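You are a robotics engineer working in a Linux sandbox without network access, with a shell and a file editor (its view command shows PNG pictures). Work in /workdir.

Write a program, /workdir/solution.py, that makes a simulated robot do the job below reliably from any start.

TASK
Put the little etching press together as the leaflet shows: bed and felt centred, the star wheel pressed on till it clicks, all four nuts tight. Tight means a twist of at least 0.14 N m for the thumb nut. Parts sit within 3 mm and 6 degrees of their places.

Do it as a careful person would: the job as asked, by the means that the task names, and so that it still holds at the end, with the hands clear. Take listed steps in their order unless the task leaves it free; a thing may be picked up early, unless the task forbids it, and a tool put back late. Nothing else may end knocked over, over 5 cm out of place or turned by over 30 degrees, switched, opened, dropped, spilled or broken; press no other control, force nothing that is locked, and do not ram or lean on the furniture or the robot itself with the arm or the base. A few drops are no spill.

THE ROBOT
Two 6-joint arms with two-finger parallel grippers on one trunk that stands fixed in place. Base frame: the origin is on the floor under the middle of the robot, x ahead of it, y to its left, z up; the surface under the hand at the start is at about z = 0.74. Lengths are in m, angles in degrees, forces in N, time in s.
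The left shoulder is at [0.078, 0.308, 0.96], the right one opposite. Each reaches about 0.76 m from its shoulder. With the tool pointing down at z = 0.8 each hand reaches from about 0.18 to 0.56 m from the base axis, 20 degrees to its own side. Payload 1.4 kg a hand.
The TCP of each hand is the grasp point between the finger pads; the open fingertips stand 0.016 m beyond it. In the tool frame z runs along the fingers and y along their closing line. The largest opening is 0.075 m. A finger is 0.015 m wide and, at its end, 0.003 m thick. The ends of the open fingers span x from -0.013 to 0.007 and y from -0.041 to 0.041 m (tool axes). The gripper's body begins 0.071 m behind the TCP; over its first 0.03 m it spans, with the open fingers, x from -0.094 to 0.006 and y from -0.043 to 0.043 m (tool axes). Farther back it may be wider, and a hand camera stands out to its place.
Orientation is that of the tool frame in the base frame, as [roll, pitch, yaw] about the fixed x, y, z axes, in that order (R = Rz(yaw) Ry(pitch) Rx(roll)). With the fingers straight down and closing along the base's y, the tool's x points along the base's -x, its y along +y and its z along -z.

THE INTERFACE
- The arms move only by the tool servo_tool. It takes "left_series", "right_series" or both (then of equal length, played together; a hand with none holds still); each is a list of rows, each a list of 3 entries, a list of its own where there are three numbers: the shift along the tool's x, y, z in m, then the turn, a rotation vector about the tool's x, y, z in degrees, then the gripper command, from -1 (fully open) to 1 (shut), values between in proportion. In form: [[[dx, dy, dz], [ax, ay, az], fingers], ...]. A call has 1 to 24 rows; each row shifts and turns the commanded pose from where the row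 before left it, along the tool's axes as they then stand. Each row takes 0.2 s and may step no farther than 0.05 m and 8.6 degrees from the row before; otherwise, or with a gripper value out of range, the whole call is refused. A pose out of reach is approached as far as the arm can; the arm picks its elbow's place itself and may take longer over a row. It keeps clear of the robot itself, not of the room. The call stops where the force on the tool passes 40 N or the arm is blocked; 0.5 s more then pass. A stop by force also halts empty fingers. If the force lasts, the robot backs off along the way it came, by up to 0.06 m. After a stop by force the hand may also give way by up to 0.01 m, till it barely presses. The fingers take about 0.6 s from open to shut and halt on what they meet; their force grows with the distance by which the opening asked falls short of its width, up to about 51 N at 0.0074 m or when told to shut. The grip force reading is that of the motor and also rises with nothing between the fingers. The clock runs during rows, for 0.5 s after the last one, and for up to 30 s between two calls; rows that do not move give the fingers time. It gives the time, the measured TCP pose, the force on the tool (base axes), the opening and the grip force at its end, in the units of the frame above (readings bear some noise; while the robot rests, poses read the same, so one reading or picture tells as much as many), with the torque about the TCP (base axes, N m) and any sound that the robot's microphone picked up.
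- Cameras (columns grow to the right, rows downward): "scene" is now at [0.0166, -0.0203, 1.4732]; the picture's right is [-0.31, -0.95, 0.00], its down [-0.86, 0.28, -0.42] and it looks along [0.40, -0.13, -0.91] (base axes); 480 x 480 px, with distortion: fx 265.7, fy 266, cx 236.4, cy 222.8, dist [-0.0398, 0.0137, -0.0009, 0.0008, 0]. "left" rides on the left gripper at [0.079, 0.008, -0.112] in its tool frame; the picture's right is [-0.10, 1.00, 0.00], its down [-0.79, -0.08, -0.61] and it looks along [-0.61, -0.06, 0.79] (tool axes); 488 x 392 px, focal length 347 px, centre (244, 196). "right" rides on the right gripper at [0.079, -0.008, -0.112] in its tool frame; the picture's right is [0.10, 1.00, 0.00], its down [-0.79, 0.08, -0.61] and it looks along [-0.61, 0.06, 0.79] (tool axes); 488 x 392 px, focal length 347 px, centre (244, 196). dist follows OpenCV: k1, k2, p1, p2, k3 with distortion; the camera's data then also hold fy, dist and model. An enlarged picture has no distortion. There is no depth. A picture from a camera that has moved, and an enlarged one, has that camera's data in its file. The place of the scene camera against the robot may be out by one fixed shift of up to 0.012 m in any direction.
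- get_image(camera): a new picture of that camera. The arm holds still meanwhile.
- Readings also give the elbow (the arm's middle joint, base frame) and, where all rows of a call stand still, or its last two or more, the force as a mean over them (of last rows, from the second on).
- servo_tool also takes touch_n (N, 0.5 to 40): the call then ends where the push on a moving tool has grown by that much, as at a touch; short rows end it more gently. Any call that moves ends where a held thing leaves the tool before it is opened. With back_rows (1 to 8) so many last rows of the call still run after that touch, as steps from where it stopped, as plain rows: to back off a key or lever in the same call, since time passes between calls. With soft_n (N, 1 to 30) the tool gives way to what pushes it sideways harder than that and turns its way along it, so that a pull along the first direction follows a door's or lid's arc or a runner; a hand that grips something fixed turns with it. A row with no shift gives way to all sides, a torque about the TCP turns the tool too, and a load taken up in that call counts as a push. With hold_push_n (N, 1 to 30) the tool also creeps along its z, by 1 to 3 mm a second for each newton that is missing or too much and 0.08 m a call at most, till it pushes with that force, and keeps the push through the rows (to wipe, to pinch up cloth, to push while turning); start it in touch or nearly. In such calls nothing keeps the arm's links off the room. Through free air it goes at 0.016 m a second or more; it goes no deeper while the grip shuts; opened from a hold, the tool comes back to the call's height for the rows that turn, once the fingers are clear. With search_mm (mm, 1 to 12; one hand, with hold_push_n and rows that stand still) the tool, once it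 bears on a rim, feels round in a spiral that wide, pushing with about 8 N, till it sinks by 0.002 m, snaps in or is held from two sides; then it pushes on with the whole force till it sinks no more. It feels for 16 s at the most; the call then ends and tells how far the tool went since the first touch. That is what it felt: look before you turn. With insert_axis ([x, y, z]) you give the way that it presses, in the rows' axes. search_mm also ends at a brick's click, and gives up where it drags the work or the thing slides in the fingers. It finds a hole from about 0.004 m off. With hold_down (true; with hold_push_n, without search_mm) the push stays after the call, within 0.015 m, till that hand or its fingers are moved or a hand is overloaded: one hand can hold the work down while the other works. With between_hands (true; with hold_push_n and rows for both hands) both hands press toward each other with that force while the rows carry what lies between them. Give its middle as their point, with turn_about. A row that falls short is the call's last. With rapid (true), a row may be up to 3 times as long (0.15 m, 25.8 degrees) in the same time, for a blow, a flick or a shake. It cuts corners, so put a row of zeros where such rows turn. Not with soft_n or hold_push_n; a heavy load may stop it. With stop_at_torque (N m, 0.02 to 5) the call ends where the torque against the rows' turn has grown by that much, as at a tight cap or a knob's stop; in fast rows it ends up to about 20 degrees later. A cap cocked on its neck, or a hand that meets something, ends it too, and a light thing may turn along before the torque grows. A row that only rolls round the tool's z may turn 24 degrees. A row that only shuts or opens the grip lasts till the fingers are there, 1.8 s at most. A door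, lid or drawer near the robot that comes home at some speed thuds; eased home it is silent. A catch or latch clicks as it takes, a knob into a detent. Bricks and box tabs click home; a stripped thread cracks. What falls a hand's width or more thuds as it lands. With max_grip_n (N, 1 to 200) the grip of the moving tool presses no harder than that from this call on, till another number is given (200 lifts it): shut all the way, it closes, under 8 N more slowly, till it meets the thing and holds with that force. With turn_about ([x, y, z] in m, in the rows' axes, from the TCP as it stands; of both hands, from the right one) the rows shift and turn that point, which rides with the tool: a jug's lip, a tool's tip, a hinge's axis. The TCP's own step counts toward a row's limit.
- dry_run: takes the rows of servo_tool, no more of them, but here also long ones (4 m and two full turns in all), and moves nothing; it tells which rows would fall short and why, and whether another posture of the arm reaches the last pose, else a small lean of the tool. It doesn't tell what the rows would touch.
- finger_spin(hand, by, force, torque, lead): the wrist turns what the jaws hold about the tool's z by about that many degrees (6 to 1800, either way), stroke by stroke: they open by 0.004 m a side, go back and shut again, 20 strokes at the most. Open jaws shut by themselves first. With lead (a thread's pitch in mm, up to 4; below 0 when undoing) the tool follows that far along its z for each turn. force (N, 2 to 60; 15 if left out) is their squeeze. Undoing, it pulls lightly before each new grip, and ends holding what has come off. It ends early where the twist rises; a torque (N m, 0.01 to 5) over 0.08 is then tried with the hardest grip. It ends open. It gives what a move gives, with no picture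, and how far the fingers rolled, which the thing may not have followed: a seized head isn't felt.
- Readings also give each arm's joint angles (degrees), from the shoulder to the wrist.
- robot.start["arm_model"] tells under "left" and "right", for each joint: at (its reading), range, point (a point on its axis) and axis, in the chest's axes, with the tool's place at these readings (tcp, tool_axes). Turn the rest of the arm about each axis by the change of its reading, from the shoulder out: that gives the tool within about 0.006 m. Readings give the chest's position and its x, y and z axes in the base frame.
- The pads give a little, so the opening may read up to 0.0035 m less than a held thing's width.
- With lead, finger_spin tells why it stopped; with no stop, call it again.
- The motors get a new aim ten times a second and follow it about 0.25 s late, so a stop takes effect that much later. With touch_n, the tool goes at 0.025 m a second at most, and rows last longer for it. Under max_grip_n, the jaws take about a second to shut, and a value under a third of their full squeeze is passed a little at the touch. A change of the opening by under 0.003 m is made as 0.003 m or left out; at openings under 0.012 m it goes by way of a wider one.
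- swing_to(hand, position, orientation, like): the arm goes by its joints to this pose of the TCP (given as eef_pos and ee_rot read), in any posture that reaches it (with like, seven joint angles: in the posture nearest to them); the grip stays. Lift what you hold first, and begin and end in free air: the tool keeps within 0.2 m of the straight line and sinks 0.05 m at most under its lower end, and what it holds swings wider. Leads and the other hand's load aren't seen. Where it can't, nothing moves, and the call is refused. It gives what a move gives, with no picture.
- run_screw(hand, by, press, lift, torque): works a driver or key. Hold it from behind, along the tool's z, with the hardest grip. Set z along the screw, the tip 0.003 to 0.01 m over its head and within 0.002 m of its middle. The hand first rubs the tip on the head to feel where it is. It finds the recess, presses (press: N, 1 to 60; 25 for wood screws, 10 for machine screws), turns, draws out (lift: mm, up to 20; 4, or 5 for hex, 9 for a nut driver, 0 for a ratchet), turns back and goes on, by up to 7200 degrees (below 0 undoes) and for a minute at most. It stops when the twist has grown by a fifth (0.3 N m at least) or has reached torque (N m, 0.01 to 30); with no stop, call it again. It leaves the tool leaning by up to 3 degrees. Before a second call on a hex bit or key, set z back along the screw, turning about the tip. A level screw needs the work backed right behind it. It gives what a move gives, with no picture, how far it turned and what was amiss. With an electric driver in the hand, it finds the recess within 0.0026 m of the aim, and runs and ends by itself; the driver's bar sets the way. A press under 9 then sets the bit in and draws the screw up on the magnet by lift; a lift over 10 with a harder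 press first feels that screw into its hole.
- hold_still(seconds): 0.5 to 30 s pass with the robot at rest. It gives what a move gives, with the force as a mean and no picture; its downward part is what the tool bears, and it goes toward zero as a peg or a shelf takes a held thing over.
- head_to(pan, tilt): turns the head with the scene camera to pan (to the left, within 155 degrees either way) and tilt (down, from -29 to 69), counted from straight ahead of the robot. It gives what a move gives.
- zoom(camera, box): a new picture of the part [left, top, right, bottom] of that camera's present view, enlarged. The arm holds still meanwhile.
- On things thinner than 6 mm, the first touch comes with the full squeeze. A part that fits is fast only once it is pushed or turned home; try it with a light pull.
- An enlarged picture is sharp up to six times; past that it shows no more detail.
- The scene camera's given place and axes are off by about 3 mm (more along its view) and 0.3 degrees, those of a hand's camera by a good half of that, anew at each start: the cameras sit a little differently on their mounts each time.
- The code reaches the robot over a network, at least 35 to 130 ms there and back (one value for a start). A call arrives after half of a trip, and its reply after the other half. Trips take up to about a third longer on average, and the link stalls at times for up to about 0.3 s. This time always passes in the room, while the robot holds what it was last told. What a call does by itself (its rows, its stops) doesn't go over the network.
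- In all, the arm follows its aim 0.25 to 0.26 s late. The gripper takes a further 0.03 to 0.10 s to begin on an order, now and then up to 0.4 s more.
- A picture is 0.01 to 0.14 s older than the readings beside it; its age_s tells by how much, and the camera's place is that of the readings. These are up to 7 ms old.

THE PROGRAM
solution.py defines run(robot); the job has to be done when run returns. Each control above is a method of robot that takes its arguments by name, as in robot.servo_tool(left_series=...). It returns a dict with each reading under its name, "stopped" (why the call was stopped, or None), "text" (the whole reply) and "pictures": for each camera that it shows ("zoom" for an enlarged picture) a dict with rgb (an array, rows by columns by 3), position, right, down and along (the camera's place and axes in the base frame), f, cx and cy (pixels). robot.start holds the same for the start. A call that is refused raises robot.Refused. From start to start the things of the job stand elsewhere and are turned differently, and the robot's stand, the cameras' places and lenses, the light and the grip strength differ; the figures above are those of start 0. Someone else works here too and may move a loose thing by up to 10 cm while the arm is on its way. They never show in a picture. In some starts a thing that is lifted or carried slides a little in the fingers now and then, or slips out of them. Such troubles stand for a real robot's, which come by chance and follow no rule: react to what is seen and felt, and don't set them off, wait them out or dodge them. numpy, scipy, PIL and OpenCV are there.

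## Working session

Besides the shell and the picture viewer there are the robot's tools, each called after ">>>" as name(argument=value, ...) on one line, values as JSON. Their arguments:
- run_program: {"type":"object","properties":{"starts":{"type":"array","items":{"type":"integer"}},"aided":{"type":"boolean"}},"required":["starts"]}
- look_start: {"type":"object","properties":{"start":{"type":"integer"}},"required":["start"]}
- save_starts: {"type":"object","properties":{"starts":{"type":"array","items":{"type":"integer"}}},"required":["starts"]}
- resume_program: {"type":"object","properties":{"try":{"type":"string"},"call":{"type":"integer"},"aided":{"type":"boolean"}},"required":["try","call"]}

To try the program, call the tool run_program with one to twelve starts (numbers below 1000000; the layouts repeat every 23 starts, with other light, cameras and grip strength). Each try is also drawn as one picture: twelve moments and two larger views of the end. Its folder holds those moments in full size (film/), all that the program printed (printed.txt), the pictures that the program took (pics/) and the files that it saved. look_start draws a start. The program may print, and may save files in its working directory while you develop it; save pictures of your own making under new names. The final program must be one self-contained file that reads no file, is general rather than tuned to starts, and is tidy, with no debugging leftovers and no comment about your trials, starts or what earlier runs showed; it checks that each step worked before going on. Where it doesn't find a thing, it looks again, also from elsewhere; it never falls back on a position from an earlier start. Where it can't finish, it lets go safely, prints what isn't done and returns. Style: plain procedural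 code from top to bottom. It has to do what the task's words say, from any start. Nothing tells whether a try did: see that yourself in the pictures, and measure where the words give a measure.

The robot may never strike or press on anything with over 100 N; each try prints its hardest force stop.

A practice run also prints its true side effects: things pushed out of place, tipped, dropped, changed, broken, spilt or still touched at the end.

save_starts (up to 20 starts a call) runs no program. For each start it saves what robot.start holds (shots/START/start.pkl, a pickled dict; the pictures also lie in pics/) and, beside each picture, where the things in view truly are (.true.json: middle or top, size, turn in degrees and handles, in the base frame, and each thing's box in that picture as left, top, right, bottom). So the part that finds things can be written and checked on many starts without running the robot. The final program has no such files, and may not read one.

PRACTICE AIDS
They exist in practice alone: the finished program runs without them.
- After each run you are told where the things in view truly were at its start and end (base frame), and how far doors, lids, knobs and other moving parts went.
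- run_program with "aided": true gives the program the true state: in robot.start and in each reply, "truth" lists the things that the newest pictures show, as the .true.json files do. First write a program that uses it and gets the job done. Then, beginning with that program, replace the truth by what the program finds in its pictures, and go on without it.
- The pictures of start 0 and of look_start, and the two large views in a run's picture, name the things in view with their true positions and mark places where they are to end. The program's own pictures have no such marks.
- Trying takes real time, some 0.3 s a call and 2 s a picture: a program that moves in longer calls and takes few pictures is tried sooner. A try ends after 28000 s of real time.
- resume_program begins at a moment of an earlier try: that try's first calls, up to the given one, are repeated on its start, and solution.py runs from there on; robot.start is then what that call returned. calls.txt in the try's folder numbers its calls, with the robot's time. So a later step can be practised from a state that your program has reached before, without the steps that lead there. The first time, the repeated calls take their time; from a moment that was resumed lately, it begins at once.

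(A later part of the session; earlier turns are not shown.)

```bash
cd /workdir; wc -l src/*.py; cat src/10*.py src/20*.py
```

```text
   214 src/10_geometry.py
   112 src/20_parts.py
    66 src/30_arm.py
   184 src/40_filter.py
   236 src/50_vision.py
   339 src/55_find.py
   272 src/60_motion.py
   177 src/65_survey.py
   239 src/70_grasp.py
   164 src/72_stance.py
   243 src/75_skills.py
   153 src/80_base.py
   188 src/85_seat.py
   123 src/87_fasten.py
    45 src/90_job.py
  2755 total
"""Put the little etching press together.

Every part has a model made of convex pieces. The models' edges are fitted to the pictures, and one Kalman
filter keeps the poses of all parts together with the errors of both arms and of all cameras. Grasps and paths
are planned against the same models. Lengths are in mm and angles in degrees, except in the calls to the robot.
"""
import functools
import itertools

import cv2
import numpy as np
from scipy.sparse.csgraph import shortest_path
from scipy.spatial import ConvexHull
from scipy.spatial.transform import Rotation

cv2.setNumThreads(1)
RAD = np.pi / 180
X, Y, Z = np.eye(3)


class Record:
    """Just some named values."""

    def __init__(self, **values):
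        self.__dict__.update(values)


class Trouble(Exception):
    """A step did not work out."""


# ---------------------------------------------------------------- poses

def norm(v):
    return np.linalg.norm(v, axis=-1)


def unit(v):
    v = np.asarray(v, float)
    return v / np.maximum(norm(v), 1e-12)[..., None]


def shift(v):
    """The pose (or poses) of a pure translation."""
    v = np.asarray(v, float)
    T = np.zeros(v.shape[:-1] + (4, 4)) + np.eye(4)
    T[..., :3, 3] = v
    return T


def turn(axis, angle=1.0):
    """The pose (or poses) of a pure rotation by the rotation vector axis * angle."""
    v = np.asarray(angle, float)[..., None] * np.asarray(axis, float)
    T = shift(np.zeros(v.shape))
    T[..., :3, :3] = Rotation.from_rotvec(v.reshape(-1, 3), degrees=True).as_matrix().reshape(v.shape + (3,))
    return T


def frame(origin, x, y, z):
    T = shift(origin + 0 * x + 0 * y + 0 * z)
    T[..., :3, 0], T[..., :3, 1], T[..., :3, 2] = x, y, z
    return T


def inverse(T):
    back = np.zeros(T.shape) + np.eye(4)
    back[..., :3, :3] = np.swapaxes(T[..., :3, :3], -1, -2)
    back[..., :3, 3:] = -back[..., :3, :3] @ T[..., :3, 3:]
    return back


def apply(T, points):
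    """Points (n by 3) carried by a pose, or by each of many poses."""
    return points @ np.swapaxes(T[..., :3, :3], -1, -2) + T[..., None, :3, 3]


def spot(T, point=(0, 0, 0)):
    """Where a point given in a frame lies."""
    return T[..., :3, :3] @ np.asarray(point, float) + T[..., :3, 3]


def nudge(T, step):
    """A pose shifted by step[:3] and turned about its own origin by step[3:], both in the outer axes."""
    moved = turn(step[..., 3:]) @ T
    moved[..., :3, 3] = T[..., :3, 3] + step[..., :3]
    return moved


def between(A, B):
    """The step that nudges pose A to pose B."""
    rotation = Rotation.from_matrix(B[..., :3, :3] @ np.swapaxes(A[..., :3, :3], -1, -2))
    return np.concatenate([B[..., :3, 3] - A[..., :3, 3], rotation.as_rotvec(degrees=True)], axis=-1)


def angle_between(a, b):
    return np.arccos(np.clip((unit(a) * unit(b)).sum(-1), -1, 1)) / RAD


def swing(a, b):
    """The shortest rotation vector that takes direction a to direction b."""
    return unit(np.cross(a, b)) * angle_between(a, b)[..., None]


def across(d):
    """Two unit vectors at right angles to d."""
    a = unit(np.cross(d, Z if abs(d[2]) < 0.9 else X))
    return a, np.cross(d, a)


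# ---------------------------------------------------------------- shapes

def prism(outline, low, high, axis=2):
    order = ([2, 0, 1], [0, 2, 1], [0, 1, 2])[axis]
    A, B = (np.array([[a, b, c] for a, b in outline], float)[:, order] for c in (low, high))
    return loft(A, B)


def loft(A, B):
    """The convex piece between two polygons with matching corners."""
    A, B = np.asarray(A, float), np.asarray(B, float)
    lines = [(P[i - 1], P[i]) for P in (A, B) for i in range(len(P))] + list(zip(A, B))
    return dict(lines=lines, ribs=lines, corners=np.r_[A, B])


def box(x0, x1, y0, y1, z0, z1):
    return prism([(x0, y0), (x1, y0), (x1, y1), (x0, y1)], z0, z1)


def circle(centre, axis, radius, count):
    """Points round a circle, and its tangents there."""
    a, b = across(axis)
    t = np.arange(count)[:, None] * 2 * np.pi / count
    return centre + radius * (a * np.cos(t) + b * np.sin(t)), b * np.cos(t) - a * np.sin(t)


def rod(a, b, radius):
    a, b = np.array(a, float), np.array(b, float)
    axis, count = unit(b - a), 6 if radius < 5 else 12
    A, B = (circle(end, axis, radius, count)[0] for end in (a, b))
    return dict(rods=[(a, b, radius)], rings=[(a, axis, radius), (b, axis, radius)], corners=np.r_[A, B],
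                ribs=list(zip(A, B))[::2 if radius < 8 else 1])


def ring(centre, axis, radius):
    """The rim of a hole."""
    return dict(rings=[(np.array(centre, float), axis, radius)])


def ball(centre, radius):
    centre = np.array(centre, float)
    return dict(balls=[(centre, radius)], corners=np.concatenate([circle(centre, d, radius, 8)[0] for d in (X, Y, Z)]))


def along(a, b, step):
    count = max(1, round(norm(b - a) / step))
    return a + (b - a) * ((np.arange(count) + 0.5) / count)[:, None]


def make_shape(pieces, step=1.0):
    """Gather what is needed to draw a shape's edges (sampled every step) and to measure distances to it."""
    def gather(key):
        return [item for piece in pieces for item in piece.get(key, [])]

    edges = [(along(a, b, step), unit(b - a)) for a, b in gather('lines')]
    edges += [circle(c, d, r, max(10, round(2 * np.pi * r / step))) for c, d, r in gather('rings')]
    hulls = [ConvexHull(piece['corners']).equations for piece in pieces if 'corners' in piece]
    hulls = [planes[np.unique(planes.round(4) + 0, axis=0, return_index=True)[1]] for planes in hulls]
    corners = np.unique(np.array(gather('corners')).round(3), axis=0)
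    probes = np.concatenate([corners] + [along(a, b, 5) for a, b in gather('ribs')])
    return Record(points=np.concatenate([p for p, _ in edges]), step=step,
                  tangents=np.concatenate([d + 0 * p for p, d in edges]), rods=gather('rods'), balls=gather('balls'),
                  hulls=hulls, planes=np.concatenate(hulls), starts=np.cumsum([0] + [len(h) for h in hulls[:-1]]),
                  solids=[piece['corners'] for piece in pieces if 'corners' in piece], corners=corners,
                  probes=probes, low=corners.min(0), high=corners.max(0), radius=norm(corners).max())


def outline(shape, eye):
    """Points and tangents of all edges of a shape, with the contours of its round pieces as seen from eye."""
    points, tangents = [shape.points], [shape.tangents]
    for a, b, radius in shape.rods:
        axis = unit(b - a)
        to_eye = eye - a - axis * ((eye - a) @ axis)
        k, out = min(radius / max(norm(to_eye), 1e-6), 0.99), unit(to_eye)
        for side in (1, -1):
            offset = radius * (out * k + side * np.cross(axis, out) * np.sqrt(1 - k * k))
            points.append(along(a, b, shape.step) + offset)
            tangents.append(axis + 0 * points[-1])
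    for centre, radius in shape.balls:
        p, t = circle(centre, unit(eye - centre), radius, round(2 * np.pi * radius / shape.step))
        points.append(p)
        tangents.append(t)
    return np.concatenate(points), np.concatenate(tangents)


def hidden(shape, points, eye, slack=0.12):
    """Whether the shape, shrunk by slack, lies between eye and each point."""
    planes = shape.planes
    at_eye = planes[:, :3] @ eye + planes[:, 3] + slack
    fall = at_eye - (points @ planes[:, :3].T + planes[:, 3] + slack)
    cut = at_eye / np.where(np.abs(fall) < 1e-9, 1e-9, fall)
    entering = fall > -1e-9
    enter = np.maximum.reduceat(np.where(entering, cut, 0), shape.starts, axis=1)
    leave = np.minimum.reduceat(np.where(entering, 1, cut), shape.starts, axis=1)
    return (np.maximum(enter, 0) < np.minimum(leave, 1)).any(1)


def gap(shape, points, most=30.0):
    """The distance of points from a shape (below 0 inside it), up to most."""
    result = np.full(points.shape[:-1], most)
    near = ((points > shape.low - most) & (points < shape.high + most)).all(-1)
    if near.any():
        close = points[near].T
        result[near] = np.min([(h[:, :3] @ close + h[:, 3:]).max(0) for h in shape.hulls], axis=0).clip(max=most)
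    return result


# ---------------------------------------------------------------- the parts

TABLE = 740.0
BOARD = 9.0
SLEEPER = 8.0
FEET = 4.0
ROD_TOP = 151.0
SIGNS = (1, -1)
RODS = [(28 * sx, 38 * sy) for sx in SIGNS for sy in SIGNS]


def base_pieces():
    """Origin under the middle of the plate, which stands on feet; the red mark is on the side of -y."""
    pieces = [box(-104.5, 104.5, -50.2, 50.2, 0, 12), box(-30, 30, -52, -50.2, 2.5, 10.5)]
    pieces += [dict(corners=box(-98, 98, -46, 46, -FEET, 0)['corners'])]
    pieces += [rod([x, y, 12], [x, y, ROD_TOP - 0.5], 2.73) for x, y in RODS]
    for x, y in itertools.product((78, -78), (35, -35)):
        pieces.append(box(x - 8.5, x + 8.5, y - 4.9, y + 4.9, 12, 58.5))
        for s in SIGNS:
            prong = [(x + s * 3.5, 58.5), (x + s * 8.5, 58.5), (x + s * 8.5, 68), (x + s * 5.5, 68), (x + s * 3.5, 65)]
            pieces.append(prism(prong, y - 4.9, y + 4.9, axis=1))
    return pieces


def cheek_pieces():
    pieces = [box(-6.5, 6.5, -8, 8, 0, 35)]
    for s in SIGNS:
        column = [(s * 6.5, 0), (s * 39, 0), (s * 39, 112), (s * 8.5, 112), (s * 6.5, 109)]
        pieces += [prism(column, -8, 8, axis=1), ring([s * 28, 0, 112], Z, 3.4), ring([s * 28, 0, 0], Z, 3.4)]
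    return pieces


def roller_pieces(*lengths):
    return [rod([0, a, 0], [0, b, 0], radius) for a, b, radius in lengths]


def wheel_pieces():
    """Origin at the mouth of the hub's hole."""
    pieces = [rod([0, 0, 0], [0, 0, 32], 11)]
    for d in (X, Y, -X, -Y):
        pieces += [rod(10.7 * d + 16 * Z, 41 * d + 16 * Z, 3), ball(46 * d + 16 * Z, 6)]
    return pieces


def block_pieces():
    return [box(-6, 6, -8, 8, -14, 14), box(-10, 10, 8.7, 11.5, -4, 14), box(-10, 10, -11.5, -8.7, -4, 14)]


def bridge_pieces():
    return [box(-39, 39, -8, 8, -5, 5)] + [ring([x, 0, z], Z, 3.4) for x in (28, -28) for z in (5, -5)]


def nut_pieces():
    """A twelve-sided head over a round collar."""
    corners = [(12 * np.cos(a), 12 * np.sin(a)) for a in np.arange(12) * 30 * RAD]
    head = prism(corners, -3, 7)
    head.update(lines=head['lines'][:24], rods=[(-3 * Z, 7 * Z, 11.85)])
    return [head, rod(-7 * Z, -3 * Z, 7), ring([0, 0, 7], Z, 3.1), ring([0, 0, -7], Z, 3.1)]


SHAPES = dict(
    base=make_shape(base_pieces(), 2),
    cheek=make_shape(cheek_pieces(), 1.5),
    guide=make_shape(roller_pieces((-29, 29, 7), (-41, -29, 3), (29, 41, 3))),
    drive=make_shape(roller_pieces((-29, 29, 15), (-58, -29, 6), (29, 47, 6), (-70, -58, 4))),
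    wheel=make_shape(wheel_pieces()),
    bed=make_shape([box(-100, 100, -28, 28, -5, 5)], 1.5),
    felt=make_shape([box(-70, 70, -27, 27, -2.5, 2.5)], 1.5),
    top=make_shape(roller_pieces((-29, 29, 15), (-47, -29, 6), (29, 47, 6))),
    block=make_shape(block_pieces(), 0.7),
    bridge=make_shape(bridge_pieces()),
    nut=make_shape(nut_pieces(), 0.7))

SWEPT_WHEEL = make_shape([rod([0, 0, 0], [0, 0, 32], 11), rod([0, 0, 10], [0, 0, 22], 53)], 20)
PLATE = [box(-105, 105, -52, 52, -3, 70), box(-42, 42, -52, 52, 0, 156)]
FOOTPRINTS = [make_shape(PLATE, 50), make_shape(PLATE + [box(-22, 22, -82, -52, 1, 105), box(-53, 53, -90, -52, 12, 95)], 50)]

# The places of the parts in the frame of the base.
SEATS = dict(
    cheek=[shift([0, y, 12]) for y in (38, -38)],
    guide=[shift([x, 0, 62]) for x in (78, -78)],
    drive=[shift([0, 0, 54])],
    wheel=[shift([0, -57, 54]) @ turn(X, 90)],
    bed=[shift([0, 0, 74])],
    felt=[shift([0, 0, 81.5])],
    top=[shift([0, 0, 99])],
    block=[shift([0, y, 119]) for y in (38, -38)],
    bridge=[shift([0, y, 138]) for y in (38, -38)],
    nut=[shift([x, y, 150]) for x, y in RODS])

# Height of a finger along the tool's z, its extent in x there and its thickness.
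FINGER = [(16, -5, 7, 3), (6, -14, 7.4, 5.5), (-12, -27, 8, 10.5), (-30, -42, 9, 17), (-44, -60, 9.5, 22),
          (-55, -94, 10, 30), (-68, -94, 10, 30)]
WIDEST = 75.0
PINCH = np.array([-2, 0, 8.])


@functools.cache
def gripper_shape(opening, with_camera=True):
    """The gripper in the tool's frame, for an opening in whole mm."""
    pieces = [box(-94, 19, -50, 50, -88, -68), box(-88, -68, -15, 15, -109, -88),
              rod([-44, 0, -88], [-44, 0, -200], 31)]
    if with_camera:
        pieces += [box(-13, 80, -14, 14, -128, -108), box(72, 107, -26, 26, -141, -115)]
    for s in SIGNS:
        inner = s * opening / 2
        slices = [[(x0, inner, z), (x1, inner, z), (x1, inner + s * t, z), (x0, inner + s * t, z)]
                  for z, x0, x1, t in FINGER]
        pieces += [loft(a, b) for a, b in zip(slices, slices[1:])]
    return make_shape(pieces, 20)
```

```bash
cd /workdir; cat src/60*.py
```

```text
# ---------------------------------------------------------------- room to move

TRUNK = make_shape([box(-80, 110, -560, 560, 700, 900), box(0, 145, -170, 170, 700, 920), rod(900 * Z, 1500 * Z, 55)]
                   + [rod([60, 300 * s, low], [60, 300 * s, high], radius)
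                      for s in SIGNS for low, high, radius in ((760, 880, 102), (880, 1010, 72))], 50)


def other(arm):
    return world.arms[arm is world.arms[0]]


def carried(arm):
    """The part in a hand, with all that is mounted on it."""
    return [part for part in world.parts if arm.load and arm.load in (part, part.on)]


def obstacles(arm, without=()):
    """The shapes and poses of all that an arm has to keep clear of, but for the table."""
    bodies = [part for part in world.parts if part.found and part not in carried(arm)] + world.boards + world.fixtures
    things = [(body.shape, where(body)) for body in bodies if body not in without]
    second = other(arm)
    things += [(gripper_shape(round(second.opening)), second.tool)] + limbs(second, true_joints(second))
    return things + [(TRUNK, np.eye(4))]


def apart(shape, poses, second, T, most):
    """How far a shape at each of the poses is from a second shape at T, up to most."""
    result = np.full(len(poses), float(most))
    M = inverse(T) @ poses
    centres = spot(M, (shape.low + shape.high) / 2)
    outside = np.maximum(second.low - centres, centres - second.high).clip(0)
    near = np.flatnonzero(norm(outside) < norm(shape.high - shape.low) / 2 + most)
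    for batch in np.array_split(near, len(near) // 200 + 1) if len(near) else ():
        result[batch] = np.minimum(gap(second, apply(M[batch], shape.corners), most).min(1),
                                   gap(shape, apply(inverse(M[batch]), second.probes), most).min(1))
    return result


def clearance(shape, poses, things, most=15):
    """How far a shape at each of the poses is from the table and from the things, up to most."""
    result = np.minimum(apply(poses, shape.corners)[..., 2].min(1) - TABLE, most)
    for second, T in things:
        alive = np.flatnonzero(result > -3)
        result[alive] = np.minimum(result[alive], apart(shape, poses[alive], second, T, most))
    return result


def leeway(arm, tools):
    """How many degrees the joints keep from their ends at these poses of the tool."""
    u = solve(arm, tools)
    read = u - arm.error[0]
    bend = np.minimum(u, read)[..., 2] - STRAIGHT
    return np.minimum(np.minimum(read - LOWEST, HIGHEST - read).min(-1), (bend - 10) / 2)


def room_along(arm, joints, most=25, with_load=True):
    """The clearance of the gripper, of what it holds and of the wrist at each of the joint angles."""
    tools, things = forward(arm, joints), obstacles(arm)
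    room = clearance(gripper_shape(round(max(arm.opening, opening_of(arm.fingers)))), tools, things, most)
    if arm.load and with_load:
        room = np.minimum(room, clearance(arm.load.shape, tools @ arm.load.T, things, most))
    for shape, poses in limbs(arm, joints)[1:]:
        room = np.minimum(room, clearance(shape, poses, things[-5:-1], most))
    return room


def joint_line(arm, a, b):
    """Joint angles from a to b in steps that each fit a row."""
    travel = norm(np.diff(spot(forward(arm, np.linspace(a, b, 7))), axis=0)).max() * 6
    count = int(max(travel / 22, np.abs(b - a)[[0, 4, 5]].sum() / 7.5, np.abs(b - a).max() / 7.5)) + 1
    return np.linspace(a, b, count + 1)[1:]


def raised(arm, tool, height):
    """Joint angles for about this pose but higher up, leaning outward and drawn in as far as that needs."""
    out = unit((spot(tool) - SHOULDER * [1, arm.side, 1]) * [1, 1, 0])
    options = np.array([nudge(tool, np.r_[height * Z - back * out, np.cross(out, Z) * lean])
                        for back, lean in sorted(itertools.product((0, 15, 30, 60, 90), (0, 6, 12, 20, 30)), key=sum)])
    good = np.flatnonzero(leeway(arm, options) > 3)
    return solve(arm, options[good[0]]) if len(good) else None


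def route(arm, goal):
    """Joint angles along a free way from where the arm is to a pose of the tool."""
    start, end = true_joints(arm), solve(arm, goal)
    wanted = min(22.0, max(6.0, 0.4 * norm(spot(goal) - spot(arm.tool))))
    at_ends = room_along(arm, np.array([start, end])) - 0.5

    def shortfall(vias):
        stops = [start] + [via for via in vias if via is not None] + [end]
        joints = np.concatenate([joint_line(arm, a, b) for a, b in zip(stops, stops[1:])])
        tips = spot(forward(arm, joints))
        needed = np.minimum(wanted, np.minimum(at_ends[0] + 0.3 * norm(tips - spot(arm.tool)),
                                               at_ends[1] + 0.3 * norm(tips - spot(goal))))
        room = room_along(arm, joints)
        return (needed - room).max() + 100 * (room.min() < min(1, at_ends.min())), joints

    top = max(spot(arm.tool)[2], spot(goal)[2])
    plans = [[]] + [[raised(arm, T, up + level * (top - spot(T)[2])) for T in (arm.tool, goal)]
                    for up, level in ((30, 0), (30, 1), (70, 1), (120, 1), (170, 1))]
    dice = np.random.default_rng(0)
    for _ in range(30):
        ups = [raised(arm, T, dice.uniform(20, 170)) for T in (arm.tool, goal)]
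        middle = (start + end) / 2 + dice.normal(size=6) * [12, 12, 12, 12, 12, 20] - [0, 20, 0, 0, 0, 0]
        plans.append([ups[0], middle.clip(LOWEST + 8, HIGHEST - 8), ups[1]])
    best = (np.inf, None)
    for vias in plans:
        best = min(best, shortfall(vias), key=lambda tried: tried[0])
        if best[0] <= 0:
            break
    if best[0] > 10:
        raise Trouble(f'no free way for the {arm.name} arm')
    return best[1]


# ---------------------------------------------------------------- moving

STICTION = np.array([0.17, 0.3, 0.25, 0.5, 0.5, 0.3])


def opening_of(fingers):
    return (1 - fingers) / 2 * WIDEST


def note_reply(reply):
    for arm in world.arms:
        note_joints(arm, solve(arm, tool_reading(reply, arm)))
        arm.opening = reply[arm.name + '_opening'] * 1000
        arm.force = np.array(reply.get(arm.name + '_mean force', reply[arm.name + '_force']))
        arm.torque = np.array(reply[arm.name + '_torque'])
    world.clicked |= any('heard' in line and ('snap' in line or 'click' in line) for line in reply['text'].splitlines())
    return reply


def row_between(A, B, fingers):
    step = between(np.eye(4), inverse(A) @ B)
    return [(step[:3] / 1000).tolist(), step[3:].tolist(), float(fingers)]


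def nearest_on(path, T):
    """The pose along a path that is nearest to T."""
    shares = np.linspace(0, 1, 21)[:, None]
    poses = np.concatenate([nudge(A, between(A, B) * shares) for A, B in zip(path, path[1:])])
    return poses[norm(between(poses, T)).argmin()]


def servo(aims, **options):
    """Send arms (aims holds pairs of an arm and poses, as the robot reads them) on; say if they were stopped."""
    for first in range(0, len(aims[0][1]), 24):
        paths = [(arm, [arm.aim] + list(poses[first:first + 24])) for arm, poses in aims]
        series = {arm.name + '_series': [row_between(A, B, arm.fingers) for A, B in zip(path, path[1:])]
                  for arm, path in paths}
        reply = world.robot.servo_tool(**series, **options)
        stopped = reply['stopped'] or ('fell short' if 'short' in reply['text'] else None)
        for arm, path in paths:
            if not stopped and len(path) > 5:
                for u in solve(arm, np.array(path[1:-3])) + arm.read - solve(arm, arm.aim):
                    note_joints(arm, u)
            if stopped and "row's line" in stopped:
                arm.aim = nearest_on(path, tool_reading(reply, arm))
            else:
                arm.aim = tool_reading(reply, arm) if stopped or 'hold_push_n' in options else path[-1]
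        note_reply(reply)
        for arm, _ in paths:
            if arm.load and arm.load is not world.base and arm.opening < arm.gripped - 6:
                lose_load(arm)
        if stopped:
            return stopped
    return None


def lose_load(arm):
    """Note that the part has slipped out of the fingers."""
    part, arm.load = arm.load, None
    restart(part, where(part), six(30, 30))
    part.found = False
    raise Trouble(f'the {part.kind} slipped out of the {arm.name} hand')


def aims_for(arm, joints):
    """The poses to send so that the joints truly come to these angles."""
    play = np.clip(arm.play + (joints[-1] - joints[max(0, len(joints) - 4)]) / PLAY, -1, 1) if len(joints) > 1 else \
        np.clip(arm.play + (joints[-1] - true_joints(arm)) / PLAY, -1, 1)
    return forward(arm, joints - joint_error(arm, joints, play))


def in_rows(arm, poses):
    """The poses with as many in between as the size of a row calls for."""
    result = [arm.aim]
    for T in poses:
        A, step = result[-1], between(result[-1], T)
        count = int(max(norm(step[:3]) / 45, norm(step[3:]) / 8.4)) + 1
        result += list(nudge(A, step * np.arange(1, count + 1)[:, None] / count))
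    return result[1:]


def travel(arm, goal):
    """Bring the tool to a pose by a free way."""
    for _ in range(3):
        poses = in_rows(arm, aims_for(arm, route(arm, goal)))
        stopped = servo([(arm, poses + poses[-1:])])
        if not stopped:
            arm.aim = nudge(arm.aim, 0.3 * between(arm.aim, forward(arm, arm.read)))
            return
    raise Trouble(f'the {arm.name} arm was held up: {stopped}')


def line_of(arm, goal, step):
    """The poses to send for a straight move to goal; they keep the present lead of the aim over the arm."""
    way = between(arm.tool, goal)
    count = int(max(norm(way[:3]) / step, norm(way[3:]) / min(step, 6))) + 1
    joints = solve(arm, nudge(arm.tool, way * np.arange(1, count + 1)[:, None] / count))
    return in_rows(arm, nudge(aims_for(arm, joints), between(forward(arm, arm.read), arm.aim)))


def slide(arm, goal, step=10.0, **options):
    """Move the tool straight to a pose, by so many mm a row; say if it was stopped."""
    poses = line_of(arm, goal, step)
    return servo([(arm, poses + poses[-1:])], **options)


def follow(arm, tools, lead=None, **options):
    """Let the fingers obey, then take the tool through poses, with the present or a given lead of the aim."""
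    lead = between(forward(arm, arm.read), arm.aim) if lead is None else lead
    poses = in_rows(arm, nudge(aims_for(arm, solve(arm, tools)), lead))
    return servo([(arm, [arm.aim] + poses + poses[-1:])], **options)


def steer(arm, goal, within=0.8, tries=2):
    """Make small moves until the tool is at a pose, as far as the joint readings can tell."""
    for _ in range(tries):
        miss = between(arm.tool, goal)
        if norm(miss[:3]) < within and norm(miss[3:]) < 2 * within:
            break
        slide(arm, goal)


def plan_run_up(arm, goal, out):
    """How to come to a pose from a direction so that each joint takes up its friction and play the same way each time."""
    back = solve(arm, shift(10 * out) @ goal) - solve(arm, goal)
    sides = np.where(back < 0, -1, 1)
    return Record(back=sides * np.maximum(np.abs(back), 3 * STICTION + 2 * PLAY), lead=-sides * STICTION, count=0)


def arrive(arm, goal, run_up):
    """Back off and come to a pose, learning how far the joints trail their aims; return by how many mm it is missed."""
    joints = solve(arm, goal) + run_up.back * np.array([1, 1, 0.7, 0.45, 0.25, 0.1, 0, 0])[:, None]
    readings = joints - joint_error(arm, joints, -np.sign(run_up.back))
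    servo([(arm, in_rows(arm, forward(arm, readings + run_up.lead)))])
    run_up.count += 1
    aimed = solve(arm, arm.aim)
    arm.aim = forward(arm, aimed - (aimed - arm.read - run_up.lead) / min(run_up.count, 2))
    return norm(between(arm.tool, goal)[:2])


def set_fingers(arm, opening, **options):
    arm.fingers = float(np.clip(1 - 2 * opening / WIDEST, -1, 1))
    return servo([(arm, [arm.aim])], **options)


def pointing(heading, pitch=0.0):
    """The tool pointing down with its camera behind it, then leaning ahead by pitch and turned to a heading."""
    return turn(Z, heading) @ turn(Y, 180 - np.asarray(pitch))


def park(arm):
    """Take an arm out of the way, to its own side."""
    goal = shift([200, 500 * arm.side, 1010]) @ pointing(40 * arm.side, 10)
    if norm(spot(arm.tool) - spot(goal)) > 30:
        travel(arm, goal)
```

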